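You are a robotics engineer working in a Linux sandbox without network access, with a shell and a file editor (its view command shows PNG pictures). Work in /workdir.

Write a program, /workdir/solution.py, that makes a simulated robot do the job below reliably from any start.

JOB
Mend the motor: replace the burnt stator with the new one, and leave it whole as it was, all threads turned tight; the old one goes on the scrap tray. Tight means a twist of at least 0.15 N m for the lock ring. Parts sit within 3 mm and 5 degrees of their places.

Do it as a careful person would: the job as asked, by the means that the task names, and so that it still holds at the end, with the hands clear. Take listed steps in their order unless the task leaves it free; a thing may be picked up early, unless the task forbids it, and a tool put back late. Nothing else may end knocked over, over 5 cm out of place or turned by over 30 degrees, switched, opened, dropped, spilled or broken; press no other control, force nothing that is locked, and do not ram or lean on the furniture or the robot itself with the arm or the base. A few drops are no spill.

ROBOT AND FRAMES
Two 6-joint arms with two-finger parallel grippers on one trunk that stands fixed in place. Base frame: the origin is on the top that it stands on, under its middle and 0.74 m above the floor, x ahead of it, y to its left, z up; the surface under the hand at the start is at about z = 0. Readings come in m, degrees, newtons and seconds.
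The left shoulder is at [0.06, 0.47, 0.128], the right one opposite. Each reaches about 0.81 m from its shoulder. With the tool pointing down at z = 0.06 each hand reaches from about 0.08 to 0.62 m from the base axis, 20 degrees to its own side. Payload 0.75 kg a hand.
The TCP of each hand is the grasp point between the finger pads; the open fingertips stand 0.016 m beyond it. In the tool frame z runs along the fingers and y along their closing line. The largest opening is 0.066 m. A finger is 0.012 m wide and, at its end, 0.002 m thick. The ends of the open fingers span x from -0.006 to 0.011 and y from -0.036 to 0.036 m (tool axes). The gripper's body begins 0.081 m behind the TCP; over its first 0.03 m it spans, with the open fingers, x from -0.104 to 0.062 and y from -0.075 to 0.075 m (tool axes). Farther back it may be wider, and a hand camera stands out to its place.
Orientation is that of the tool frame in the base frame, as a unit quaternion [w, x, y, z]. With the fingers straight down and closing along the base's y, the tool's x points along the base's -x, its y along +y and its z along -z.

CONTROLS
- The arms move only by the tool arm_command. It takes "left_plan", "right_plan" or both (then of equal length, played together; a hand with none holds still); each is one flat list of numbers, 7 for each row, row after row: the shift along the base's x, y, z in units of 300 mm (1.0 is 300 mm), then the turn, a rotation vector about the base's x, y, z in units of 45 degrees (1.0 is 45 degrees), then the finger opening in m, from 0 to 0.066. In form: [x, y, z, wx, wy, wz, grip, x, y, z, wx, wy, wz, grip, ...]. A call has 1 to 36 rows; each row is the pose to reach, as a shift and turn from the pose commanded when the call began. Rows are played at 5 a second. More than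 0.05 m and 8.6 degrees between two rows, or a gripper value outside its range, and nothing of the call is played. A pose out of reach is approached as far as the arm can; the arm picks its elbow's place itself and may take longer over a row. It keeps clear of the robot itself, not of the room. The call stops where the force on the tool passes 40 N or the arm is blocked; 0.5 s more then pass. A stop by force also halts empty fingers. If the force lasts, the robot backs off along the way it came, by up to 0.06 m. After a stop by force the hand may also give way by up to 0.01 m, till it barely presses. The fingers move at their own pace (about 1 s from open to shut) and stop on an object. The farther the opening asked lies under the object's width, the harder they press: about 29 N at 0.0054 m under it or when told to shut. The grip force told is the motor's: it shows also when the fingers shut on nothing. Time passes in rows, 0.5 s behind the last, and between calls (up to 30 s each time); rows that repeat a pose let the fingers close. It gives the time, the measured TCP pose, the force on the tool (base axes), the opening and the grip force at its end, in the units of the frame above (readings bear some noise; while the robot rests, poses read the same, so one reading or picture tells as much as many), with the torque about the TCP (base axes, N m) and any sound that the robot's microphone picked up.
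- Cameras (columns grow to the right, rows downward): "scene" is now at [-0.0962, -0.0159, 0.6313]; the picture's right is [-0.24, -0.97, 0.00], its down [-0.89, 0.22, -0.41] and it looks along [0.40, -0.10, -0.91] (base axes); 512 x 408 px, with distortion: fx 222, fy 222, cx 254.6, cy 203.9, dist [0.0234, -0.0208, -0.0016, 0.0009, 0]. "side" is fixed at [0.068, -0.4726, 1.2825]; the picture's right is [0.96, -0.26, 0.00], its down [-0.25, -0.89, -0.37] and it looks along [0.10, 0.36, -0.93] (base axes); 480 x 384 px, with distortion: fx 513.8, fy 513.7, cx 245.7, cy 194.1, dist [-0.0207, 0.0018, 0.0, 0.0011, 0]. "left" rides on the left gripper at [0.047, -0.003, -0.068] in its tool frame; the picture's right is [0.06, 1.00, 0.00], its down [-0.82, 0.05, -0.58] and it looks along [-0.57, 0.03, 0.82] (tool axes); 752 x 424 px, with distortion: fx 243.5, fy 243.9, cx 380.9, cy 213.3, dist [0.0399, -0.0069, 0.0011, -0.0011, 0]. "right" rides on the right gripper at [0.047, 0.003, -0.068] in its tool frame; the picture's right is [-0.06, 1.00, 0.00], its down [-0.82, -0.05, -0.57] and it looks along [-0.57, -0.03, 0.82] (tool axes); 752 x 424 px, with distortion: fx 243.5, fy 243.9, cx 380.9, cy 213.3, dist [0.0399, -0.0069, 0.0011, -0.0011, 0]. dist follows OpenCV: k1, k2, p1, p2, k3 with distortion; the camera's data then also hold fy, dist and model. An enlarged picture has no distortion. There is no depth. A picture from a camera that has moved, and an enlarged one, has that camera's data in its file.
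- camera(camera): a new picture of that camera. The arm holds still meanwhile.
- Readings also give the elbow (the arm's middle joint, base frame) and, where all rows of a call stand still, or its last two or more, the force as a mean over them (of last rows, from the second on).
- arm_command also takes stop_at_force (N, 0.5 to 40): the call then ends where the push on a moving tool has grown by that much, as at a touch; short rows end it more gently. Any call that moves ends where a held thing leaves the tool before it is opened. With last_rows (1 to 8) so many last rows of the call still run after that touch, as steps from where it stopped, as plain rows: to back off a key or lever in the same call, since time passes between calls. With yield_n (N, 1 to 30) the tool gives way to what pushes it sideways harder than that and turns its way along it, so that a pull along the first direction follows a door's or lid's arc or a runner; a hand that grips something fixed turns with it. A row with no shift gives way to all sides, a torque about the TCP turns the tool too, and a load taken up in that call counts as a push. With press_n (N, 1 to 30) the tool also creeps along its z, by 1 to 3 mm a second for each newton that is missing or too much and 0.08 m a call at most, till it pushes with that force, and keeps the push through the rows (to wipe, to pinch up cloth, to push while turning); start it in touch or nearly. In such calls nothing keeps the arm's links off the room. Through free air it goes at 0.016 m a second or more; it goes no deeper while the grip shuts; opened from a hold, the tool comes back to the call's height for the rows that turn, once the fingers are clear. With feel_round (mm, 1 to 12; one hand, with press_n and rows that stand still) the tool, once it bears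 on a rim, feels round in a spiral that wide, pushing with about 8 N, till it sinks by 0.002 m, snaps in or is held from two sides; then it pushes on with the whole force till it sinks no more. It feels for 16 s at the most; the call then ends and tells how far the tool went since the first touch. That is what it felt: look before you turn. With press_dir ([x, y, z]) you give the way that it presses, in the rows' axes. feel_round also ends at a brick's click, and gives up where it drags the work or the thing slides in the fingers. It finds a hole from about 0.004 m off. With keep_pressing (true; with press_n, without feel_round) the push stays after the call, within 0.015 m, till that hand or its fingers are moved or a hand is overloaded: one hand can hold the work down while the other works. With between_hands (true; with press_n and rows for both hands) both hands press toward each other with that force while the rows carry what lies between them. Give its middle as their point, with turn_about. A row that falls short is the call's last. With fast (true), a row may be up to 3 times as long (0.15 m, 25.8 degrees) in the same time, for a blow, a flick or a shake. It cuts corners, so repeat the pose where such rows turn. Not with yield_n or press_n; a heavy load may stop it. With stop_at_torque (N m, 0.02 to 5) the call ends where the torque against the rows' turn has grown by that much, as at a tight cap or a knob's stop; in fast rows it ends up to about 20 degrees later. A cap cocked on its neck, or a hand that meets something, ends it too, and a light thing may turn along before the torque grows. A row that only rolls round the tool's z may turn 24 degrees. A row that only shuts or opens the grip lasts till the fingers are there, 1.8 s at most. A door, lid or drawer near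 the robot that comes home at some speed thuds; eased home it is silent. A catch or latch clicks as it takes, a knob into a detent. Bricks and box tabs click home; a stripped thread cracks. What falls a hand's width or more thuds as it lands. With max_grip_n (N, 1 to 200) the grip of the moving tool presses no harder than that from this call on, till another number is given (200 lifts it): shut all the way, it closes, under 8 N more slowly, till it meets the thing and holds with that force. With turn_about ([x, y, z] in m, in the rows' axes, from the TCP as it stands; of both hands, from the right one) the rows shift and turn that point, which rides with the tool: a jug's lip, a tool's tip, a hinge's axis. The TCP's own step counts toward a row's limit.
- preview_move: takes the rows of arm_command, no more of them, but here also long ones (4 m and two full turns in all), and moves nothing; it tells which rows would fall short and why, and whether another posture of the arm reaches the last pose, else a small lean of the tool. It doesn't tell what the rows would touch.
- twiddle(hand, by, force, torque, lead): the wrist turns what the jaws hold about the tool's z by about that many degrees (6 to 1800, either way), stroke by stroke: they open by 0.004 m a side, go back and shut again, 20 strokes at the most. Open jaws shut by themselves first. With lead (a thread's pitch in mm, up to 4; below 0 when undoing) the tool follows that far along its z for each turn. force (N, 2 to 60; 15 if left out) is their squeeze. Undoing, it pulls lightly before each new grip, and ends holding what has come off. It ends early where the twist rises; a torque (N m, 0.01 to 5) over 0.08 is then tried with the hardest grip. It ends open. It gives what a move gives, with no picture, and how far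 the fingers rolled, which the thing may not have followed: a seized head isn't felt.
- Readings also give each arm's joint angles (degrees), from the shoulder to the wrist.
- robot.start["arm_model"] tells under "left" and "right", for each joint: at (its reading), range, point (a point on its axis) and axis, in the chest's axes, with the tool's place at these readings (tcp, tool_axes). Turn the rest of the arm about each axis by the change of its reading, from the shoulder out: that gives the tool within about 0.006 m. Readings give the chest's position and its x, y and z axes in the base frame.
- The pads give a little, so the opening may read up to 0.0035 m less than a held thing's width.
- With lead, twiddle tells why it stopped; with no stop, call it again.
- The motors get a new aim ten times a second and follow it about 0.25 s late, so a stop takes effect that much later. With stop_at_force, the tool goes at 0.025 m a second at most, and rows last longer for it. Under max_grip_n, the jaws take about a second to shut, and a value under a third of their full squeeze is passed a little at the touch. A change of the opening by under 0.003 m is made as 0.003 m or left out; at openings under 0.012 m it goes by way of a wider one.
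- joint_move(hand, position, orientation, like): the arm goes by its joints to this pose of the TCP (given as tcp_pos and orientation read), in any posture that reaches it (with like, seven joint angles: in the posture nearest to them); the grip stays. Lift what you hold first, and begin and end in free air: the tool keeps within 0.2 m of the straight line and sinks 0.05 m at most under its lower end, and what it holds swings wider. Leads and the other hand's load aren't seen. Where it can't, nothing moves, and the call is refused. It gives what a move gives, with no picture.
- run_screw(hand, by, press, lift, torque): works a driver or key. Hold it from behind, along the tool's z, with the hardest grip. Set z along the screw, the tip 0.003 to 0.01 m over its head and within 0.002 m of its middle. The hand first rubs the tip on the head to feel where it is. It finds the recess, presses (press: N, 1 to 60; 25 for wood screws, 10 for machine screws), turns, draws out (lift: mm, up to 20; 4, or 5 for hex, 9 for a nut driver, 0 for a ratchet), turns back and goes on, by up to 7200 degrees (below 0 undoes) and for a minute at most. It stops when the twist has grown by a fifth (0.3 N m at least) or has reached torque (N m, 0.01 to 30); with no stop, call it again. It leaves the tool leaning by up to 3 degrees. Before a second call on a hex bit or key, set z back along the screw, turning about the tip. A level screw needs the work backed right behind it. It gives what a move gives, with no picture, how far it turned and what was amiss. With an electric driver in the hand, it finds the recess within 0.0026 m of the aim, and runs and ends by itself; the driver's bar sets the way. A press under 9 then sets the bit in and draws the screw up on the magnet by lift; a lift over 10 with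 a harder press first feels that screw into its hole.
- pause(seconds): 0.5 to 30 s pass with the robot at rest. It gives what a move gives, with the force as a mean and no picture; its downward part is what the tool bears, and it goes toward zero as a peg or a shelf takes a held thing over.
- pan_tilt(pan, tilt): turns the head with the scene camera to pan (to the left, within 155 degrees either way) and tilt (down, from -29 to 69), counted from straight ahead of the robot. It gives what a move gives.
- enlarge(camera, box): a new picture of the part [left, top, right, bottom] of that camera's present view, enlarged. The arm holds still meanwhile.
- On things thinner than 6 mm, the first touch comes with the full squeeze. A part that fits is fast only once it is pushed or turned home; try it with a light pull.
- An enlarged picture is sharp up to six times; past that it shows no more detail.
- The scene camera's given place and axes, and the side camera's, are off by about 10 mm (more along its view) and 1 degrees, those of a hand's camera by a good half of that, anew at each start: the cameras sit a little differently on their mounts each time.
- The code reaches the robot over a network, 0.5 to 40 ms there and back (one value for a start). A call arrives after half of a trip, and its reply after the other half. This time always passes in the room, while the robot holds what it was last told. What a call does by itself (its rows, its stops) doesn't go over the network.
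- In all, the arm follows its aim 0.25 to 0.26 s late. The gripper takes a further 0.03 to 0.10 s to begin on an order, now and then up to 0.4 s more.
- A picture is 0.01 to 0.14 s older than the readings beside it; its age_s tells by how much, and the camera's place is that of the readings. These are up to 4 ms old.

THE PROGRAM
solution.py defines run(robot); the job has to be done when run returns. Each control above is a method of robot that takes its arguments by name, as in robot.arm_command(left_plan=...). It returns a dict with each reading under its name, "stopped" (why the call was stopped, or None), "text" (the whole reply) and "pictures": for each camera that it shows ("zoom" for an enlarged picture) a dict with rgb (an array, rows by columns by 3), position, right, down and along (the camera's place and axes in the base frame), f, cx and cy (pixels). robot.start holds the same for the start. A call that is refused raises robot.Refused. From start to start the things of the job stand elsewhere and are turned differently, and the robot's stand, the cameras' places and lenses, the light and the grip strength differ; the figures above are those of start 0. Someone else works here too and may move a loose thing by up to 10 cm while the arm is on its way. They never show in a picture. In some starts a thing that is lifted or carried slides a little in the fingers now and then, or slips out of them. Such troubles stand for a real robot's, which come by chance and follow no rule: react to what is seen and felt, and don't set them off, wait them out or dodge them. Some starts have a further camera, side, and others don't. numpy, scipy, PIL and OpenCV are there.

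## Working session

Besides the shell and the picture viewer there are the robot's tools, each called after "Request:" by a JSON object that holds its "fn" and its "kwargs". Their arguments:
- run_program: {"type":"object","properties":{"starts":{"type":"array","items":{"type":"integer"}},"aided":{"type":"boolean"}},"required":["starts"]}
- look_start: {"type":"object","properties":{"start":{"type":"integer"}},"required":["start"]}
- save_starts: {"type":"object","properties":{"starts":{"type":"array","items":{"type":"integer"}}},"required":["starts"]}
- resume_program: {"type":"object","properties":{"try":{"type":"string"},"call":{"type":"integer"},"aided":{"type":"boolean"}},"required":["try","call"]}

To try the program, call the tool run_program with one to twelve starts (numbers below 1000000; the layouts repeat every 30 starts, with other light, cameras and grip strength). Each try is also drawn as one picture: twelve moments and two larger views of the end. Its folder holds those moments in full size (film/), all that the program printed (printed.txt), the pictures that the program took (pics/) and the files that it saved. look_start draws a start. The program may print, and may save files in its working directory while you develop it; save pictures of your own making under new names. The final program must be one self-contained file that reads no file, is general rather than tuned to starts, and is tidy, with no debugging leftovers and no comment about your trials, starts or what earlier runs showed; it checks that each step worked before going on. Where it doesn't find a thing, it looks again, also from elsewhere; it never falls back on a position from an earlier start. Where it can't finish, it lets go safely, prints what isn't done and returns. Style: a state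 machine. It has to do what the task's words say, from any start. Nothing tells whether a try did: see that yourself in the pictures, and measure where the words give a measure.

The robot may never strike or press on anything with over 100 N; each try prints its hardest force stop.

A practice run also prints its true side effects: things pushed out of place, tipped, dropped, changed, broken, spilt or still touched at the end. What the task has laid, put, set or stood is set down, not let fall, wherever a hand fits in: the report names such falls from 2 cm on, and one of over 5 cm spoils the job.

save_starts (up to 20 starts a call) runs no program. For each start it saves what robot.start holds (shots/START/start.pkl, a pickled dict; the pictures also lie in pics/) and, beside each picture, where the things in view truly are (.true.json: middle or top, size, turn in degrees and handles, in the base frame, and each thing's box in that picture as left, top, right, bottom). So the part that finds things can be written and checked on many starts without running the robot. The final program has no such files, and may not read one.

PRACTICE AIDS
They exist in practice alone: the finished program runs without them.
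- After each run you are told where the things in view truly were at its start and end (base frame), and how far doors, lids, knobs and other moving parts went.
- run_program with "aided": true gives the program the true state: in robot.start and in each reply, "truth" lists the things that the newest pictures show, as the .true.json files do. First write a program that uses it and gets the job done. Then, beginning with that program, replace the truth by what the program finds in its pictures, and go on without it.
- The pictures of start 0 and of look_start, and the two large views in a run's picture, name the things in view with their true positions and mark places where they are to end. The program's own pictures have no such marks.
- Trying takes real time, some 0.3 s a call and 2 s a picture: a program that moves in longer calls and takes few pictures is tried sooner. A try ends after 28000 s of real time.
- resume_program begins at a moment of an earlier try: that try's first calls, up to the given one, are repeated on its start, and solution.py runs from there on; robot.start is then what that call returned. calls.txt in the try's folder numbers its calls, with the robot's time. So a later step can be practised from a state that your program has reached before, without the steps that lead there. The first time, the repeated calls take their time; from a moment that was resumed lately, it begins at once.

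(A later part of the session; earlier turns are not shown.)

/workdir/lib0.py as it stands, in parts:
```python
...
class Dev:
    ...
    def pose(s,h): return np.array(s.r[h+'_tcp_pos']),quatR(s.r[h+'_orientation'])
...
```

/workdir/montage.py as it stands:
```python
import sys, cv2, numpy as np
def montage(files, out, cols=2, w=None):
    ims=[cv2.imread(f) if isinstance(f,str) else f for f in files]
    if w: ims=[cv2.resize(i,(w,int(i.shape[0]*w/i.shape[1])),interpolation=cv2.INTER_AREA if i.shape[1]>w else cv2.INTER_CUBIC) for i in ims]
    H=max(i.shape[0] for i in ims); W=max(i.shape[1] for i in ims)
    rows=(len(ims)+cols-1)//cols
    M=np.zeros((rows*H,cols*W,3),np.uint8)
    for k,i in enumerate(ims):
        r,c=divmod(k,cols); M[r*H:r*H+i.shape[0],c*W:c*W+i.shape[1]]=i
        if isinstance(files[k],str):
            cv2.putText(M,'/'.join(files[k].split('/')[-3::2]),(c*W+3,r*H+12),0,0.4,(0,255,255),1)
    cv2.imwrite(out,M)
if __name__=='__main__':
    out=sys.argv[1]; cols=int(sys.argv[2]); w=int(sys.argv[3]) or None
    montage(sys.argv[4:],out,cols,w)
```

```bash
cd /workdir; R=$(ls -d runs/* | tail -1); cat $R/printed.txt | tr -s ' '; python3 montage.py v/a.png 2 0 $(ls $R/pics/*zoom.png | grep -v 000_)
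```

```text
[0, 0, 0] {} cmd [0. 0. 0.] meas [ 0. -0.1 -0.1] tilt [-0.5 -0.9 -0.1] [2.6, 5.7, -0.2]
[0, 0, 0] {'hold': 5} cmd [0. 0. 0.] meas [-0.2 -0.3 -0.2] tilt [-0.5 -0.9 -0.1] [3.3, 6.4, 0.3]
[0, 0, 0] {'hold': 5} cmd [0. 0. 0.] meas [-0.3 -0.5 -0.3] tilt [-0.5 -0.9 -0.1] [1.6, 5.2, -0.1]
[2. 0. 0.] {} cmd [2. 0. 0.] meas [-0.3 -0.5 -0.3] tilt [-0.5 -0.9 -0.1] [0.4, 3.3, -0.1]
[2. 0. 0.] {} cmd [4. 0. 0.] meas [ 0.8 -0.7 -0.1] tilt [-0.5 -0.9 -0.3] [0.0, 4.5, 0.3]
[2. 0. 0.] {} cmd [6. 0. 0.] meas [ 2.1 -0.8 -0.2] tilt [-0.5 -0.9 -0.2] [0.1, 0.5, -1.3]
[2. 0. 0.] {} cmd [8. 0. 0.] meas [ 3.7 -1.4 0.1] tilt [-0.5 -0.8 -0.3] [-1.0, 0.6, -1.0]
[0. 0. 0.] {} cmd [8. 0. 0.] meas [ 3.7 -1.3 0.1] tilt [-0.5 -0.8 -0.3] [-1.8, 1.4, -0.3]
[-2. -0. -0.] {} cmd [6. 0. 0.] meas [ 3.7 -1.3 0.1] tilt [-0.5 -0.9 -0.3] [0.3, -0.6, -0.6]
[-2. -0. -0.] {} cmd [4. 0. 0.] meas [ 3.7 -1.3 0.2] tilt [-0.5 -0.9 -0.3] [0.9, 0.3, 0.5]
[-2. -0. -0.] {} cmd [2. 0. 0.] meas [ 0.6 -0.7 0. ] tilt [-0.3 -0.9 -0.1] [0.2, 0.5, -0.6]
[-2. -0. -0.] {} cmd [0. 0. 0.] meas [-0.1 -0.3 0. ] tilt [-0.3 -0.9 -0.1] [1.2, 1.8, 0.9]
[-2. -0. -0.] {} cmd [-2. 0. 0.] meas [-0.1 -0.3 0. ] tilt [-0.3 -0.9 -0.1] [1.7, 2.1, 0.2]
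[-2. -0. -0.] {} cmd [-4. 0. 0.] meas [-0.2 -0.4 0. ] tilt [-0.3 -0.9 -0.1] [1.3, 1.9, -0.5]
[0. 0. 0.] {} cmd [-4. 0. 0.] meas [-0.2 -0.4 0. ] tilt [-0.3 -0.9 -0.1] [1.1, 2.7, 0.0]
[4. 0. 0.] {} cmd [0. 0. 0.] meas [ 0.2 -0.4 0. ] tilt [-0.3 -0.9 -0.2] [-0.5, 1.4, 0.1]
[0. 2. 0.] {} cmd [0. 2. 0.] meas [ 0.7 -0.6 0.1] tilt [-0.3 -0.9 -0.3] [-0.3, -2.4, -1.0]
[0. 2. 0.] {} cmd [0. 4. 0.] meas [ 0.6 0.6 -0.2] tilt [-0.5 -0.9 -0.3] [-0.9, -5.0, -0.8]
[0. 2. 0.] {} cmd [0. 6. 0.] meas [1.4 2.5 1.2] tilt [-0.2 -0.9 -0.3] [-1.4, -4.8, -2.3]
[0. 2. 0.] {} cmd [0. 8. 0.] meas [1.7 4.3 0.5] tilt [-0.3 -0.9 -0.3] [-0.5, -5.4, -1.3]
[0. 0. 0.] {} cmd [0. 8. 0.] meas [1.7 4.4 0.6] tilt [-0.3 -0.9 -0.3] [-1.0, -6.2, -1.3]
[-0. -2. -0.] {} cmd [0. 6. 0.] meas [1.7 4.6 0.7] tilt [-0.3 -0.9 -0.3] [-0.7, -2.7, -1.3]
[-0. -2. -0.] {} cmd [0. 4. 0.] meas [1.8 4.6 0.7] tilt [-0.2 -0.9 -0.3] [0.8, 2.5, 0.1]
[-0. -2. -0.] {} cmd [0. 2. 0.] meas [1.7 4. 0.3] tilt [-0.3 -0.8 -0.3] [1.3, 5.6, 0.3]
[-0. -2. -0.] {} cmd [0. 0. 0.] meas [ 1.2 2.4 -0.1] tilt [-0.5 -0.8 -0.3] [0.8, 6.2, 0.9]
[-0. -2. -0.] {} cmd [ 0. -2. 0.] meas [ 1.2 0.1 -0.5] tilt [-0.5 -0.8 -0.3] [1.9, 5.9, 1.0]
[-0. -2. -0.] {} cmd [ 0. -4. 0.] meas [ 1. -1.7 -0.5] tilt [-0.5 -0.8 -0.3] [0.6, 5.5, 0.1]
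[0. 0. 0.] {} cmd [ 0. -4. 0.] meas [ 1. -1.9 -0.5] tilt [-0.5 -0.8 -0.3] [1.0, 5.5, 0.9]
[0. 4. 0.] {} cmd [0. 0. 0.] meas [ 0.9 -1.9 -0.6] tilt [-0.5 -0.8 -0.3] [-0.8, -2.6, -1.5]
[0. 0. 2.] {} cmd [0. 0. 2.] meas [ 0.8 -2.4 0.4] tilt [-0.6 -0.8 -0.3] [-1.2, -3.2, -1.9]
[0. 0. 2.] {} cmd [0. 0. 4.] meas [ 0.6 -2.7 1.1] tilt [-0.8 -0.7 -0.2] [-0.4, -2.0, -2.6]
[0. 0. 2.] {} cmd [0. 0. 6.] meas [ 0.7 -2.4 3. ] tilt [-0.8 -0.7 -0.2] [-0.5, -1.6, -2.3]
[0. 0. 2.] {} cmd [0. 0. 8.] meas [ 0.9 -2.3 4.1] tilt [-1. -0.7 -0.3] [-1.0, 0.0, -3.5]
[0. 0. 0.] {} cmd [0. 0. 8.] meas [ 0.9 -2.2 4.3] tilt [-1. -0.7 -0.3] [-1.1, -0.4, -2.9]
[-0. -0. -2.] {} cmd [0. 0. 6.] meas [ 1. -1.9 4.4] tilt [-0.9 -0.7 -0.3] [-0.8, -0.6, -1.8]
[-0. -0. -2.] {} cmd [0. 0. 4.] meas [ 1.2 -1. 4.6] tilt [-0.6 -0.8 -0.2] [-0.3, 0.7, -1.3]
[-0. -0. -2.] {} cmd [0. 0. 2.] meas [1.6 0.3 4.6] tilt [-0.2 -0.9 -0.3] [0.9, 2.7, 1.7]
[-0. -0. -2.] {} cmd [0. 0. 0.] meas [1.8 1.2 4. ] tilt [ 0.1 -0.9 -0.3] [1.3, 2.9, 1.8]
[-0. -0. -2.] {} cmd [ 0. 0. -2.] meas [2. 1.5 3. ] tilt [ 0.3 -1. -0.3] [0.5, -0.2, 1.4]
[-0. -0. -2.] {} cmd [ 0. 0. -4.] meas [1.7 0.8 0.8] tilt [ 0.3 -1. -0.3] [-0.2, 1.5, 2.5]
[0. 0. 0.] {} cmd [ 0. 0. -4.] meas [1.6 0.6 0.6] tilt [ 0.3 -1. -0.3] [0.5, 0.9, 2.0]
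[0. 0. 4.] {} cmd [0. 0. 0.] meas [ 1.2 -1. 0.5] tilt [-0.2 -0.9 -0.3] [-1.1, -1.8, -0.9]
[2. 0. 0.] {'hold': 5} cmd [2. 0. 0.] meas [ 1.9 -1. 0.7] tilt [-0.2 -0.9 -0.3] [-1.7, -3.5, -1.2]
[2. 0. 0.] {'hold': 5} cmd [4. 0. 0.] meas [ 3.7 -1.4 0.7] tilt [-0.2 -0.7 -0.3] [-2.4, -1.7, -1.4]
[-2. -0. -0.] {'hold': 5} cmd [2. 0. 0.] meas [ 3.7 -1.4 0.8] tilt [-0.2 -0.7 -0.3] [-0.2, -0.6, 0.0]
[-2. -0. -0.] {'hold': 5} cmd [0. 0. 0.] meas [ 3.7 -1.4 0.8] tilt [-0.2 -0.7 -0.3] [0.7, 0.5, 0.6]
[-2. -0. -0.] {'hold': 5} cmd [-2. 0. 0.] meas [ 0.9 -0.8 0.8] tilt [-0.2 -0.7 -0.1] [1.0, 0.4, 0.2]
[2. 0. 0.] {'hold': 5} cmd [0. 0. 0.] meas [ 0.9 -0.7 0.8] tilt [-0.2 -0.7 -0.1] [-0.5, 0.8, -0.7]
[0. 2. 0.] {'hold': 5} cmd [0. 2. 0.] meas [ 0.9 -0.6 0.9] tilt [-0.2 -0.7 -0.1] [-1.1, -4.6, -1.7]
[0. 2. 0.] {'hold': 5} cmd [0. 4. 0.] meas [ 1.1 0.4 -0.1] tilt [-0.5 -0.6 -0.1] [-1.8, -5.0, -0.9]
[-0. -2. -0.] {'hold': 5} cmd [0. 2. 0.] meas [1.2 0.5 0. ] tilt [-0.3 -0.6 -0.1] [-0.1, -0.8, -1.3]
[-0. -2. -0.] {'hold': 5} cmd [0. 0. 0.] meas [1.2 0.4 0.1] tilt [-0.3 -0.6 -0.1] [0.9, 5.1, -0.5]
[-0. -2. -0.] {'hold': 5} cmd [ 0. -2. 0.] meas [ 0.9 -1.5 -0.3] tilt [-0.5 -0.6 -0.1] [1.3, 5.7, -0.3]
[0. 2. 0.] {'hold': 5} cmd [0. 0. 0.] meas [ 0.8 -1.6 -0.2] tilt [-0.5 -0.6 -0.1] [0.1, 1.1, -0.6]
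[0. 0. 2.] {'hold': 5} cmd [0. 0. 2.] meas [ 0.6 -2.4 0. ] tilt [-0.7 -0.5 -0.1] [-1.3, -2.8, -3.4]
[0. 0. 2.] {'hold': 5} cmd [0. 0. 4.] meas [ 0.6 -2.7 0.6] tilt [-0.9 -0.5 -0.1] [-0.2, -2.3, -2.4]
[-0. -0. -2.] {'hold': 5} cmd [0. 0. 2.] meas [ 0.8 -2.4 0.8] tilt [-0.8 -0.5 -0.1] [0.4, -1.5, -0.9]
[-0. -0. -2.] {'hold': 5} cmd [0. 0. 0.] meas [ 0.9 -1.1 0.9] tilt [-0.3 -0.6 -0.2] [-1.1, -0.2, -0.7]
[-0. -0. -2.] {'hold': 5} cmd [ 0. 0. -2.] meas [1.3 0.2 0.9] tilt [ 0. -0.7 -0.2] [0.2, 0.5, 0.8]
[0. 0. 2.] {'hold': 5} cmd [0. 0. 0.] meas [ 1.3 -0.5 0.8] tilt [-0.2 -0.6 -0.2] [0.4, 0.8, -1.1]
```

View /workdir/v/a.png

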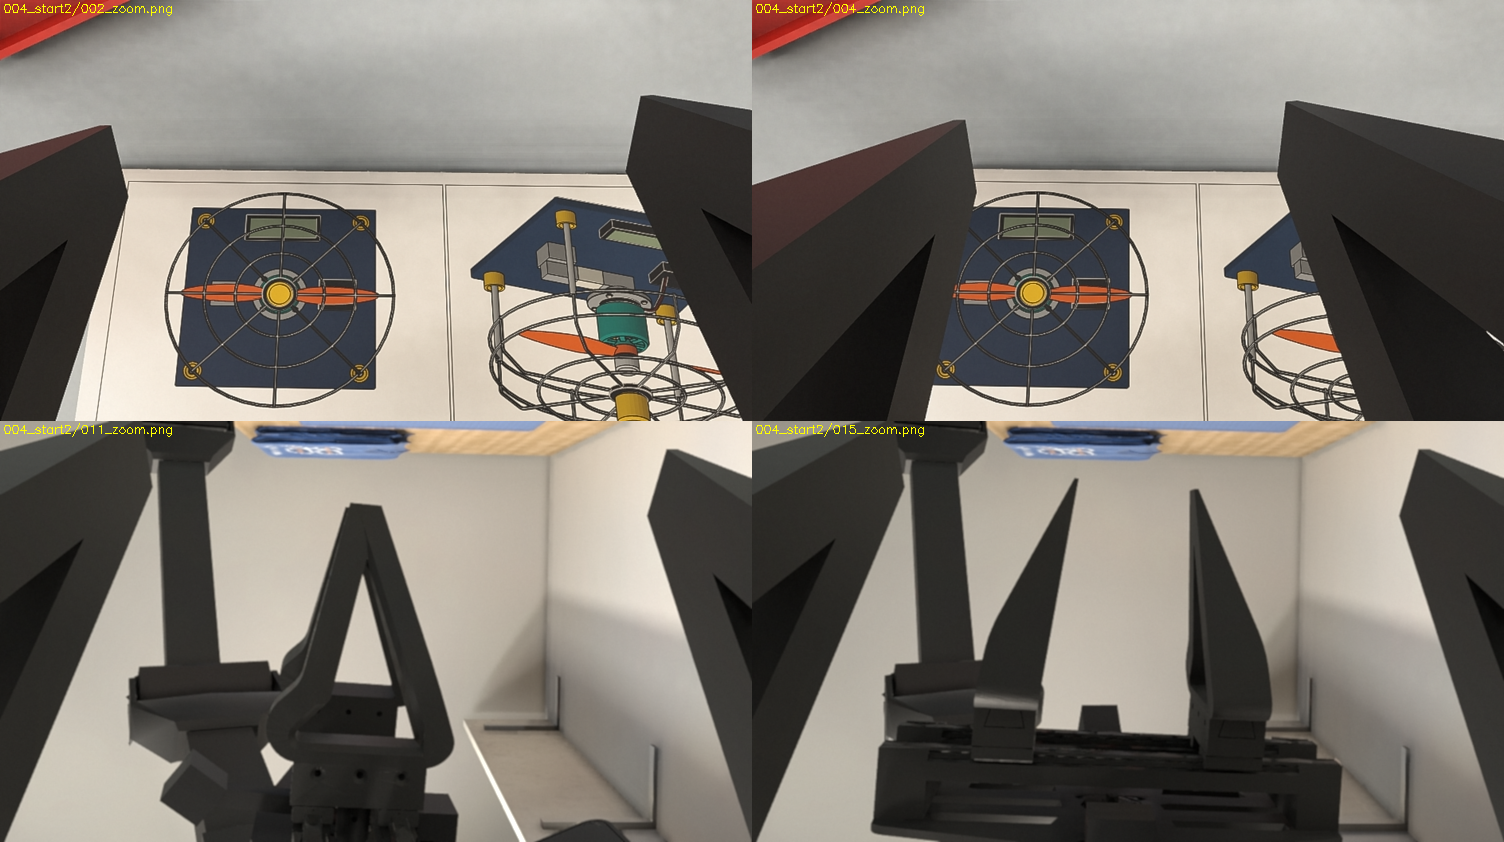

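```bash
cd /workdir; mkdir -p src; cat > src/a_geom.py <<'EOF'
import cv2
import numpy as np
from scipy import ndimage
from scipy.spatial.transform import Rotation

MM = 0.001
EX, EY, EZ = np.eye(3)


# ---------------------------------------------------------------- geometry

def rot(vector):
    return Rotation.from_rotvec(vector).as_matrix()


def rotvec(matrix):
    return Rotation.from_matrix(matrix[:3, :3]).as_rotvec()


def frame(rotation=None, origin=(0, 0, 0)):
    T = np.eye(4)
    if rotation is not None:
        T[:3, :3] = rotation
    T[:3, 3] = origin
    return T


def shift(x, y, z):
    return frame(None, (x, y, z))


def turn(axis, degrees):
    return frame(rot(np.asarray(axis, float) * np.radians(degrees)))


def inv(T):
    return frame(T[:3, :3].T, -T[:3, :3].T @ T[:3, 3])


def apply(T, points):
    return np.asarray(points, float) @ T[:3, :3].T + T[:3, 3]


def unit(v):
    return v / (np.linalg.norm(v, axis=-1, keepdims=True) + 1e-12)


def heading(v):
    return np.degrees(np.arctan2(v[1], v[0]))


def toward(degrees):
    return np.array([np.cos(np.radians(degrees)), np.sin(np.radians(degrees)), 0.0])


def wrap(degrees, period=360.0):
    return (degrees + period / 2) % period - period / 2


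def lean(T):
    """Angle between a frame's z axis and the vertical, in degrees."""
    return np.degrees(np.arccos(np.clip(T[2, 2], -1, 1)))

EOF
cat > src/b_view.py <<'EOF'

# ---------------------------------------------------------------- pictures

class View:
    """A picture with its lens, its camera's nominal place, and colour maps."""

    def __init__(self, picture):
        self.rgb = np.asarray(picture["rgb"], np.float32)[..., :3]
        self.height, self.width = self.rgb.shape[:2]
        self.focal = np.array([picture["f"], picture.get("fy", picture["f"])], float)
        self.centre = np.array([picture["cx"], picture["cy"]], float)
        self.dist = np.array(picture.get("dist", np.zeros(5)), float)
        axes = np.array([picture["right"], picture["down"], picture["along"]], float).T
        u, _, vt = np.linalg.svd(axes)
        self.pose = frame(u @ vt, picture["position"])
        self.maps = {}

    def project(self, points):
        """Pixels of points given in the camera's frame."""
        points = np.asarray(points, float)
        depth = np.maximum(points[..., 2], 1e-3)
        x, y = np.clip(points[..., 0] / depth, -2.2, 2.2), np.clip(points[..., 1] / depth, -2.2, 2.2)
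        k1, k2, p1, p2, k3 = self.dist
        r2 = x * x + y * y
        s2 = np.minimum(r2, 3.5)
        gain = 1 + s2 * (k1 + s2 * (k2 + s2 * k3))
        xd = x * gain + 2 * p1 * x * y + p2 * (r2 + 2 * x * x)
        yd = y * gain + p1 * (r2 + 2 * y * y) + 2 * p2 * x * y
        return np.stack([xd, yd], -1) * self.focal + self.centre

    def rays(self, pixels):
        """Directions, in the camera's frame and of depth 1, through pixels."""
        pixels = np.asarray(pixels, float)
        ray = np.concatenate([(pixels - self.centre) / self.focal, np.ones(pixels.shape[:-1] + (1,))], -1)
        for _ in range(6):
            ray[..., :2] += (pixels - self.project(ray)) / self.focal
        return ray

    def inside(self, pixels, margin=2.0):
        return ((pixels[..., 0] > margin) & (pixels[..., 0] < self.width - 1 - margin)
                & (pixels[..., 1] > margin) & (pixels[..., 1] < self.height - 1 - margin))

    def map(self, name):
        """How strongly each pixel has a colour, roughly independent of brightness."""
        if name not in self.maps:
            r, g, b = np.moveaxis(cv2.GaussianBlur(self.rgb, (0, 0), 0.7), -1, 0)
            level = (r + g + b) / 3 + 25
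            self.maps[name] = {
                "yellow": lambda: (np.minimum(r, 1.3 * g) - b) / level,
                "blue": lambda: (b - r) / level - 0.5 * np.sqrt(level / 255),
                "teal": lambda: (np.minimum(g, 1.25 * b) - r) / level,
                "green": lambda: (g - r) / level,
                "orange": lambda: (r - np.maximum(g, b)) / level,
                "red": lambda: (r - 1.5 * g) / level,
                "dark": lambda: -np.sqrt(np.maximum(np.maximum(r, g), b) / 255) * 1.5,
                "light": lambda: np.sqrt(np.minimum(np.minimum(r, g), b) / 255) * 1.5,
            }[name]().astype(np.float32)
        return self.maps[name]

    def sample(self, image, pixels):
        pixels = np.asarray(pixels, np.float32)
        flat = pixels.reshape(-1, pixels.shape[-2], 2)
        out = cv2.remap(image, flat[..., 0], flat[..., 1], cv2.INTER_LINEAR, borderMode=cv2.BORDER_REPLICATE)
        return out.reshape(pixels.shape[:-1] + image.shape[2:])

EOF
cat > dv.py <<'EOF'
import json, pickle, glob, sys, os
import numpy as np, cv2
np.set_printoptions(precision=4, suppress=True, linewidth=170)
for f in sorted(glob.glob('/workdir/src/*.py')):
    exec(compile(open(f).read(),f,'exec'))
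from montage import montage
def loadpic(path):
    d=json.load(open(path[:-4]+'.json')); d['rgb']=cv2.imread(path)[...,::-1].copy(); return d
def loadview(path): return View(loadpic(path))
def quatT(p,q): return frame(Rotation.from_quat([q[1],q[2],q[3],q[0]]).as_matrix(),p)
def bgr(v): return np.ascontiguousarray(v.rgb[...,::-1]).astype(np.uint8)
def crop(v,box,k=4,grid=10):
    x0,y0,x1,y1=box; im=cv2.resize(bgr(v)[y0:y1,x0:x1],None,fx=k,fy=k,interpolation=cv2.INTER_CUBIC)
    for x in range(-(-x0//grid)*grid,x1,grid): cv2.putText(im,str(x),(int((x-x0+.5)*k),10),0,0.3,(0,0,255)); cv2.line(im,(int((x-x0+.5)*k),0),(int((x-x0+.5)*k),5),(0,0,255))
    for y in range(-(-y0//grid)*grid,y1,grid): cv2.putText(im,str(y),(6,int((y-y0+.5)*k)),0,0.3,(0,0,255)); cv2.line(im,(0,int((y-y0+.5)*k)),(5,int((y-y0+.5)*k)),(0,0,255))
    return im
EOF
python3 - <<'EOF'
exec(open('dv.py').read())
L=pickle.load(open('runs/004_start2/log.pkl','rb'))
vs=[loadview(f'runs/004_start2/pics/00{k}_zoom.png') for k in (2,4)]
print(json.load(open('runs/004_start2/pics/002_zoom.json')), vs[0].rgb.shape)
# rough end points of four edges per finger and picture: outer, tip, inner tip, far edge
E={(0,'L'):[((5,147),(95,127)),((103,126),(110,125)),((113,135),(126,185)),((124,205),(55,400))],
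   (0,'R'):[((745,110),(662,97)),((652,96),(644,96)),((640,105),(627,165)),((632,182),(735,400))],
   (1,'L'):[((5,183),(200,123)),((206,121),(212,121)),((215,130),(223,185)),((222,200),(178,400))],
   (1,'R'):[((745,138),(555,103)),((546,101),(537,101)),((533,110),(527,168)),((531,187),(610,400))]}
def fitline(v,a,b):
    a,b=np.array(a,float),np.array(b,float); t=unit(b-a); n=np.array([-t[1],t[0]])
    P=a+np.linspace(0,1,40)[:,None]*(b-a); s=np.arange(-5,5.01,.25)
    g=v.rgb.mean(2)
    pr=v.sample(g,P[:,None]+s[None,:,None]*n); d=np.abs(np.gradient(pr,axis=1))**2
    o=(d*s).sum(1)/d.sum(1); Q=P+o[:,None]*n
    vx,vy,x,y=cv2.fitLine(Q.astype(np.float32),cv2.DIST_HUBER,0.3,0.01,0.01).ravel()
    return np.cross([x,y,1],[x+vx,y+vy,1])
C={}
for (k,s),es in E.items():
    ls=[fitline(vs[k],*e) for e in es]
    cs=[np.cross(ls[i],ls[i+1]) for i in range(3)]; cs=[c[:2]/c[2] for c in cs]
    C[k,s]=(cs,ls); print(k,s,np.array(cs).round(1).tolist())
T=quatT(L[0]['read']['right_tcp_pos'],L[0]['read']['right_orientation']); TC=inv(T)@vs[0].pose; print(TC)
w=[L[k]['read']['right_grip_width'] for k in (0,1)]; print(w)
for s,sg in (('L',-1),('R',1)):
    for i in range(3):
        A=[];b=[]
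        for k in (0,1):
            d=unit(TC[:3,:3]@vs[k].rays(C[k,s][0][i])); M=np.eye(3)-np.outer(d,d)
            A.append(M); b.append(M@(TC[:3,3]-sg*w[k]/2*EY))
        x,res,_,_=np.linalg.lstsq(np.vstack(A),np.concatenate(b),rcond=None); print(s,i,x*1000,np.sqrt(res)*1000)
    for i in (0,3):
        ns=[]
        for k in (0,1):
            K=np.array([[vs[k].focal[0],0,vs[k].centre[0]],[0,vs[k].focal[1],vs[k].centre[1]],[0,0,1]])
            ns.append(unit(TC[:3,:3]@K.T@C[k,s][1][i]))
        print(' dir',i,unit(np.cross(*ns)))
EOF
```

```text
{'position': [0.286, -0.1015, 0.3129], 'right': [0.0488, 0.9986, -0.0202], 'down': [0.8246, -0.0288, 0.5648], 'along': [0.5635, -0.0442, -0.8249], 'f': 730.7, 'cx': 334.2, 'cy': 307.7, 'age_s': 0.107} (421, 752, 3)
0 L [[100.3, 124.7], [110.5, 124.7], [128.4, 197.0]]
0 R [[651.9, 94.4], [640.1, 95.6], [625.1, 171.1]]
1 L [[201.6, 119.5], [212.8, 119.4], [224.7, 193.4]]
1 R [[545.4, 100.2], [533.1, 101.2], [524.6, 175.4]]
[[-0.0569 -0.8164 -0.5747  0.0505]
 [ 0.9984 -0.0457 -0.034   0.0037]
 [ 0.0015 -0.5757  0.8177 -0.0653]
 [ 0.      0.      0.      1.    ]]
[0.0659, 0.0401]
L 0 [17.9579  5.0795 23.4856] [0.0286]
L 1 [18.1792  6.6351 22.7094] [0.0218]
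L 2 [ 8.1085  6.6881 22.6337] [0.1198]
 dir 0 [ 0.1742 -0.4039 -0.8981]
 dir 3 [-0.3339 -0.1002 -0.9372]
R 0 [18.256   7.6713 22.7642] [0.0037]
R 1 [18.3887  6.0464 22.2487] [0.0266]
R 2 [ 8.4982  5.9316 22.2762] [0.0817]
 dir 0 [-0.1684 -0.4023  0.8999]
 dir 3 [ 0.3398 -0.0861  0.9365]
```

```bash
cd /workdir; cat > src/c_fit.py <<'EOF'

# ---------------------------------------------------------------- fitting a model's edges to pictures

class Edges:
    """Points on a model's edges: place, direction, the way to the inside, and the inside's colour."""

    def __init__(self, points=(), along=(), inward=(), colour="", name=""):
        self.points = np.asarray(points, float).reshape(-1, 3)
        self.along = np.broadcast_to(np.asarray(along, float).reshape(-1, 3), self.points.shape)
        self.inward = np.broadcast_to(np.asarray(inward, float).reshape(-1, 3), self.points.shape)
        self.colour = np.full(len(self.points), colour, "U10")
        self.name = np.full(len(self.points), name, "U12")

    def __len__(self):
        return len(self.points)

    def __add__(self, other):
        both = Edges()
        both.__dict__ = {k: np.concatenate([v, other.__dict__[k]]) for k, v in self.__dict__.items()}
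        return both

    def __getitem__(self, keep):
        part = Edges()
        part.__dict__ = {k: v[keep] for k, v in self.__dict__.items()}
        return part

    def moved(self, T):
        new = self[:]
        new.points, new.along, new.inward = apply(T, self.points), self.along @ T[:3, :3].T, self.inward @ T[:3, :3].T
        return new

    def seen(self, view, T):
        """Pixels of the points and the picture's normals there, which point to the inside."""
        at = view.project(apply(T, self.points))
        tangent = unit(view.project(apply(T, self.points + 1e-4 * self.along)) - at)
        normal = tangent[:, ::-1] * (1, -1)
        side = ((view.project(apply(T, self.points + 1e-4 * self.inward)) - at) * normal).sum(1)
        return at, normal * np.where(side < 0, -1, 1)[:, None]


def line(a, b, inward, colour, count=10, name=""):
    a, b = np.asarray(a, float), np.asarray(b, float)
    return Edges(a + (np.arange(count)[:, None] + 0.5) / count * (b - a), unit(b - a), inward, colour, name)


def circle(radius, z, colour, count=36, middle=(0, 0), name="", inward=None):
    angle = (np.arange(count) + 0.5) * 2 * np.pi / count
    out = np.stack([np.cos(angle), np.sin(angle), 0 * angle], 1)
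    return Edges(radius * out + (middle[0], middle[1], z), np.cross(EZ, out), -out if inward is None else inward,
                 colour, name)


def outline(eye, radius, low, high, colour, count=36, middle=(0, 0), name="", bevel=0.0):
    """The silhouette of an upright cylinder as seen from the eye."""
    foot = np.array([middle[0], middle[1], 0.0])
    off = (eye - foot) * (1, 1, 0)
    edges = Edges()
    for z, sign in ((high, 1), (low, -1)):
        rim = circle(radius - bevel, z - sign * bevel, colour, count, middle, name)
        sight = unit(eye - rim.points)
        normal = unit(np.cross(rim.along, sight))
        normal *= np.sign((normal * (sign * EZ - rim.inward)).sum(1))[:, None]
        faces_eye = (-rim.inward * sight).sum(1) > 0
        rim.points = rim.points + bevel * normal
        edges += rim[faces_eye != ((eye[2] - z) * sign > 0)]
    if np.linalg.norm(off) > 1.05 * radius:
        half = np.degrees(np.arccos(radius / np.linalg.norm(off)))
        for sign in (1, -1):
            out = toward(heading(off) + sign * half)
            steps = max(2, int(count * (high - low) / (8 * radius)))
            edges += line(foot + radius * out + (low + bevel) * EZ, foot + radius * out + (high - bevel) * EZ,
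                          -out, colour, steps, name)
    return edges


def behind(eye, points, solids):
    """Which points are hidden from the eye. Solids: (x, y, radius, low, high) or (lowest corner, highest corner)."""
    hidden = np.zeros(len(points), bool)
    way = eye - points
    way[np.abs(way) < 1e-9] = 1e-9
    start = 0.0012 / np.linalg.norm(way, axis=1)
    for solid in solids:
        if len(solid) == 2:
            ends = (np.asarray(solid, float)[:, None] - points) / way
            enter, leave = ends.min(0).max(1), ends.max(0).min(1)
        else:
            x, y, radius, low, high = solid
            ends = (np.array([[low], [high]]) - points[:, 2]) / way[:, 2]
            off = points[:, :2] - (x, y)
            a, b = (way[:, :2] ** 2).sum(1), (off * way[:, :2]).sum(1)
            root = np.sqrt(np.maximum(b * b - a * ((off ** 2).sum(1) - radius ** 2), 0))
            enter, leave = np.maximum(ends.min(0), (-b - root) / a), np.minimum(ends.max(0), (root - b) / a)
        hidden |= np.minimum(leave, 1) > np.maximum(enter, start) + 1e-6
    return hidden


def edge_response(view, edges, at, normal, offsets):
    """How much each point's picture, at offsets along its normal, looks like the edge expected there."""
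    side = normal[:, ::-1] * (1, -1)
    steps = np.concatenate([offsets[0] + np.arange(-6, 0) * 0.5, offsets, offsets[-1] + np.arange(1, 7) * 0.5])
    spots = at[:, None] + steps[None, :, None] * normal[:, None]
    response = np.zeros((len(edges), len(offsets)))
    for colour in np.unique(edges.colour):
        these = edges.colour == colour
        image = view.rgb if colour in ("any", "wire") else view.map(colour.lstrip("-"))
        profile = sum(view.sample(image, spots[these] + k * side[these, None]) for k in (-1.5, 0, 1.5)) / 3
        if colour == "any":
            profile = np.sqrt(ndimage.gaussian_filter1d(profile, 1.2, 1) / 255 + 0.02)
            response[these] = 2 * np.linalg.norm(profile[:, 8:-4] - profile[:, 4:-8], axis=2)
        else:
            response[these] = (profile[:, 8:-4] - profile[:, 4:-8]) * (-1 if colour[0] == "-" else 1)
    return response


def find_edges(view, edges, T, reach):
    """For each point: the pixel where the nearest clear edge was found, the normal, and how clear it is."""
    at, normal = edges.seen(view, T)
    offsets = np.arange(-np.ceil(reach), np.ceil(reach) + 0.1, 0.5)
    response = edge_response(view, edges, at, normal, offsets)
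    peak = (response[:, 1:-1] >= response[:, :-2]) & (response[:, 1:-1] > response[:, 2:])
    merit = np.sqrt(np.maximum(response[:, 1:-1], 0)) * peak * np.exp(-0.5 * (offsets[1:-1] / reach) ** 2)
    best, rows = merit.argmax(1) + 1, np.arange(len(edges))
    before, top, after = response[rows, best - 1], response[rows, best], response[rows, best + 1]
    fine = np.clip((before - after) / np.minimum(2 * (before - 2 * top + after), -1e-6), -0.5, 0.5)
    clear = np.clip((top - 0.03) / 0.07, 0, 1) * (merit.max(1) > 0)
    return at + (offsets[best] + 0.5 * fine)[:, None] * normal, normal, clear


def nudge(T, step):
    return T @ frame(rot(step[3:]), step[:3])


def in_sight(view, edges, T, covered):
    points = apply(T, edges.points)
    pixels = view.project(points)
    keep = view.inside(pixels, 4) & (points[:, 2] > 0.02)
    return edges[keep & ~covered(view, points) if covered else keep]


class Fit:
    """A model's pose in the camera's frame, with its covariance and the share of its edges that agree."""

    def __init__(self, pose, covariance, names, agree):
        self.pose, self.covariance, self.names, self.agree = pose, covariance, names, agree

    def share(self, *names):
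        these = np.isin(self.names, names) if names else np.ones(len(self.names), bool)
        return float(self.agree[these].mean()) if these.sum() >= 6 else 0.0

    def doubt(self, point=(0, 0, 0)):
        """Standard deviation, in the worst direction, of where a point of the model is."""
        J = np.hstack([np.eye(3), np.cross(point, np.eye(3))])
        return float(np.sqrt(np.linalg.eigvalsh(J @ self.covariance @ J.T)[-1]))


def refine(views, model, guess, slack, reaches, covered=None, prior=None):
    """Moves a model (a function of the eye's place) from a guess onto its edges in views from one camera place.

    slack: how far the prior pose may be off along and about the model's axes (m, degrees).
    reaches: how far to search in each round, as an angle in thousandths of a radian.
    """
    prior, T = guess if prior is None else prior, guess
    stiffness = 1 / np.concatenate([slack[:3], np.radians(slack[3:])]) ** 2
    normal_matrix, names, agree = np.diag(stiffness), np.zeros(0, "U12"), np.zeros(0)
    for reach in reaches:
        edges, found = model(inv(T)[:3, 3]), []
        for view in views:
            part = in_sight(view, edges, T, covered)
            if len(part):
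                pixels = float(np.clip(reach * 0.001 * view.focal[0], 2.5, 60))
                found.append((view, part, pixels) + find_edges(view, part, T, pixels))
        if not found:
            break

        def misses(pose):
            return np.concatenate([((view.project(apply(pose, part.points)) - at) * normal).sum(1)
                                   for view, part, _, at, normal, _ in found])

        clear = np.concatenate([item[5] for item in found])
        limit = np.concatenate([np.full(len(item[1]), item[2]) for item in found])
        for narrowing in (1.0, 0.7, 0.5, 0.35):
            miss = misses(T)
            J = np.stack([(misses(nudge(T, 1e-5 * e)) - miss) / 1e-5 for e in np.eye(6)], 1)
            weight = clear / (1 + (miss / np.maximum(0.5 * limit * narrowing, 0.7)) ** 2) ** 2
            away = inv(prior) @ T
            normal_matrix = J.T @ (J * weight[:, None]) + np.diag(stiffness)
            pull = J.T @ (weight * miss) + stiffness * np.concatenate([away[:3, 3], rotvec(away)])
            T = nudge(T, -np.linalg.solve(normal_matrix, pull))
        names = np.concatenate([item[1].name for item in found])
        agree = (clear > 0.3) & (np.abs(misses(T)) < 1.5)
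    return Fit(T, np.linalg.inv(normal_matrix), names, agree)


def best_shift(view, model, T, span, covered=None):
    """Slides a model across the picture by up to span (an angle in radians); gives the best pose and its score."""
    edges = in_sight(view, model(inv(T)[:3, 3]), T, covered)
    if len(edges) < 8:
        return T, 0.0
    at, normal = edges.seen(view, T)
    size = span * view.focal[0]
    shrink = max(1.0, size / 30)
    grid = np.stack(np.meshgrid(*[np.arange(-size, size + 1, shrink)] * 2), -1).reshape(-1, 2)
    score = np.zeros(len(grid))
    for colour in np.unique(edges.colour):
        if colour in ("any", "wire"):
            continue
        these = edges.colour == colour
        image = cv2.GaussianBlur(view.map(colour.lstrip("-")), (0, 0), shrink) * (-1 if colour[0] == "-" else 1)
        spots, across = at[these] + grid[:, None], 2 * shrink * normal[these]
        score += np.clip(view.sample(image, spots + across) - view.sample(image, spots - across), -0.1, 0.3).sum(1)
    middle = apply(T, edges.points).mean(0)
    target = view.rays(view.project(middle) + grid[score.argmax()]) * middle[2]
    return shift(*(target - middle)) @ T, float(score.max() / len(edges))

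EOF
cat >> dv.py <<'EOF'
def overlay(view, edges, T, im=None, k=1, col=(255,0,255), covered=None):
    if im is None: im=cv2.resize(bgr(view),None,fx=k,fy=k,interpolation=cv2.INTER_CUBIC)
    edges=in_sight(view,edges,T,covered)
    if len(edges):
        for p in view.project(apply(T,edges.points)):
            cv2.circle(im,tuple(int(round(((x+.5)*k-.5)*8)) for x in p),10,col,-1,cv2.LINE_AA,3)
    return im
EOF
cat > t_fing.py <<'EOF'
exec(open('dv.py').read())
def fingers(w):
    e=Edges()
    for s in (-1,1):
        A=np.array([.005,s*(w/2+.0016),0]);B=np.array([.005,s*w/2,0]);C=np.array([-.005,s*w/2,0])
        o=np.array([.171,s*.403,-.899]); f=np.array([-.337,s*.093,-.937])
        e+=line(A+.001*o,A+.016*o,-s*EY,'dark',14,'outer')+line(B,C,s*EY,'dark',14,'tip')+line(C+.001*f,C+.03*f,s*EY,'dark',14,'far')
    return e
res=[];ims=[]
for i in range(20):
    st=pickle.load(open(f'shots/{i}/start.pkl','rb'))
    for h in('left','right'):
        v=View(st['pictures'][h]); T=quatT(st[h+'_tcp_pos'],st[h+'_orientation']); TC=inv(T)@v.pose
        m=lambda eye: fingers(.0659)
        g=inv(TC)@shift(0,0,.016)
        cands=[best_shift(v,m,g@shift(*(dz*TC[:3,2])),.2) for dz in (-.014,-.007,0,.007,.014)]
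        g2=max(cands,key=lambda c:c[1])[0]
        f=refine([v],m,g2,[.02]*3+[1.5]*3,[25,15,8,8],prior=g)
        d=TC@f.pose
        print(i,h[0],'cam',(TC[:3,3]*1000).round(1),np.degrees(rotvec(TC)).round(1),'tip',(d[:3,3]*1000).round(1),np.degrees(rotvec(d)).round(2),round(f.share(),2),v.focal,v.centre)
        res.append(np.r_[d[:3,3]*1000,np.degrees(rotvec(d)),inv(f.pose)[:3,3]*1000]); ims.append(overlay(v,m(0),f.pose)[:300,200:570])
res=np.array(res)
for k in (0,1): print(res[k::2].mean(0),res[k::2].std(0))
montage(ims[:20],'v/a.png',5,300)
EOF
python3 t_fing.py | tr -s ' ' | awk 'NR<=14 || NR>40'
```

```text
0 l cam [ 46.8 -2.5 -68.2] [-28.1 -26.6 83.6] tip [ 0.7 1.2 23.1] [ 0.34 -0.28 0.01] 1.0 [243.5 243.9] [380.9 213.3]
0 r cam [ 46.9 3.5 -67.4] [-26.9 -28.5 90.2] tip [ 1.2 -0.5 23.7] [-0.27 -0.1 -0.16] 1.0 [243.5 243.9] [380.9 213.3]
1 l cam [ 47.2 -3.2 -68.1] [-28.1 -26.3 83.5] tip [ 4.9 2.4 15.5] [0.24 0.42 0.57] 1.0 [243.5 243.9] [380.9 213.3]
1 r cam [ 46.6 2. -66.9] [-26.9 -28.5 90.2] tip [ 5.7 1.2 14.4] [-0.4 -0.14 -0.29] 1.0 [243.5 243.9] [380.9 213.3]
2 l cam [ 47.2 -2.5 -67.9] [-28. -26.4 83.4] tip [ 1.7 -0.2 15.5] [ 0.27 -0.21 0.26] 1.0 [243.5 243.9] [380.9 213.3]
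2 r cam [ 50.2 3.5 -65.3] [-26.8 -28.5 90. ] tip [12.9 6.1 23.1] [-0.41 0.22 -0.17] 1.0 [243.5 243.9] [380.9 213.3]
3 l cam [ 47. -2.9 -67.9] [-28.1 -26.4 83.6] tip [ 1.6 1.4 12.8] [ 0.23 -0.42 0.51] 0.99 [243.5 243.9] [380.9 213.3]
3 r cam [ 47.4 2. -67. ] [-26.9 -28.4 90.2] tip [ 0.1 4.6 21.5] [-0.01 -0.65 -0.12] 0.96 [243.5 243.9] [380.9 213.3]
4 l cam [ 46.9 -2.8 -68. ] [-28. -26.6 83.6] tip [ 6.3 -1.8 12.1] [ 0.69 -0.26 0.69] 0.93 [243.5 243.9] [380.9 213.3]
4 r cam [ 46.4 2.4 -66.8] [-26.9 -28.6 90.3] tip [10.2 0.1 17.3] [ 0.28 -0.33 -0.62] 1.0 [243.5 243.9] [380.9 213.3]
5 l cam [ 46.9 -2.7 -68.2] [-28. -26.4 83.5] tip [ 5.2 -0.6 16.3] [0.02 0.3 0.28] 0.99 [243.5 243.9] [380.9 213.3]
5 r cam [ 46.8 4. -67.2] [-26.8 -28.6 90.2] tip [ 4.2 9.4 23.2] [-0.04 -0.22 -0.88] 1.0 [243.5 243.9] [380.9 213.3]
6 l cam [ 47.1 -3. -67.9] [-28. -26.6 83.7] tip [ 1.8 2.4 15.8] [-0.09 -0.2 0.04] 0.75 [243.5 243.9] [380.9 213.3]
6 r cam [ 46.9 3.5 -66.8] [-26.9 -28.6 90.3] tip [ 4.5 -2.9 10.6] [-0.14 0.22 -0.24] 0.99 [243.5 243.9] [380.9 213.3]
[ 1.6968 1.2532 16.181 0.2123 -0.1596 0.2523 44.7857 -4.5319 -84.0599] [4.8667 2.5332 5.4717 0.2979 0.2599 0.3073 3.974 2.4827 4.7901]
[ 4.2955 1.2788 19.3078 -0.3009 -0.1247 -0.2399 42.6997 2.2776 -86.2235] [5.9121 3.6593 6.4693 0.3313 0.2518 0.3712 5.2885 3.481 6.4604]
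```

View /workdir/v/a.png

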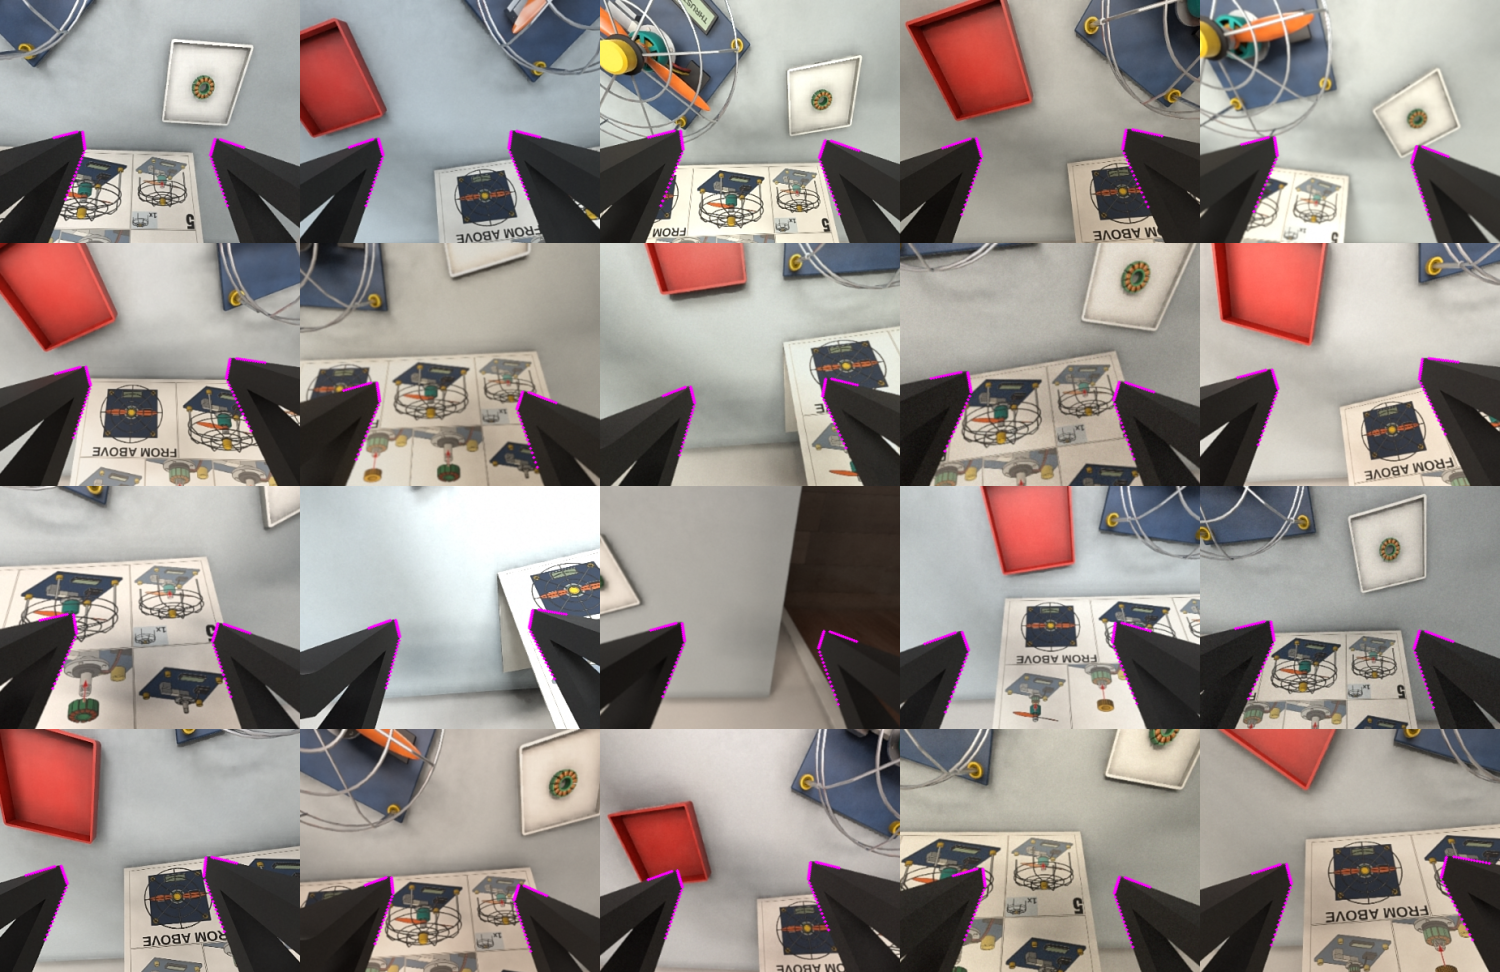

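```bash
cd /workdir; cat > t_geo.py <<'EOF'
exec(open('dv.py').read())
from scipy.optimize import least_squares
R='runs/003_start2/pics/'
S=shift(.26,.059,0)@turn(EZ,-76)
def stand(p):
    h,t,s,sr,sz=p[:5]
    def m(eye):
        e=Edges()
        for k in range(4):
            o=toward(90*k); a=toward(90*k+90)
            z=0.0005 if eye@o>h else t
            e+=line(h*o-.07*a+z*EZ,h*o+.07*a+z*EZ,-o if z==t else EZ-o,'blue',20,'plate')
            c=s*(o+a)
            e+=outline(eye,sr,t,sz,'yellow',24,c[:2],'socket')
        e+=outline(eye,p[5],p[6],.158,'yellow',48,name='knob',bevel=.001)
        e+=outline(eye,p[7],.06,p[8],'teal',48,name='bell',bevel=.001)
        return e
    return m
p=[.086,.008,.072,.008,.02,.011,.138,.019,.09]
ims=[]
for n in ['064_zoom','068_zoom','006_zoom','069_zoom']:
    v=loadview(R+n+'.png'); g=inv(v.pose)@S
    m=stand(p)
    g2,sc=best_shift(v,m,g,.12)
    f=refine([v],m,g2,[.03]*3+[5]*3,[25,15,8,5],prior=g)
    print(n,sc,f.share(),(v.pose@f.pose)[:3,3])
    ims.append(overlay(v,m(inv(f.pose)[:3,3]),f.pose))
montage(ims,'v/a.png',2)
EOF
python3 t_geo.py
```

```text
064_zoom 0.2605094397628067 0.5425867507886435 [ 0.2711  0.0705 -0.0023]
068_zoom 0.19846821946707385 0.4298245614035088 [ 0.2555  0.0623 -0.0081]
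006_zoom 0.0960908238704388 0.24897959183673468 [ 0.242   0.0481 -0.0236]
069_zoom 0.20377808979579382 0.46540880503144655 [ 0.2531  0.0575 -0.0093]
```

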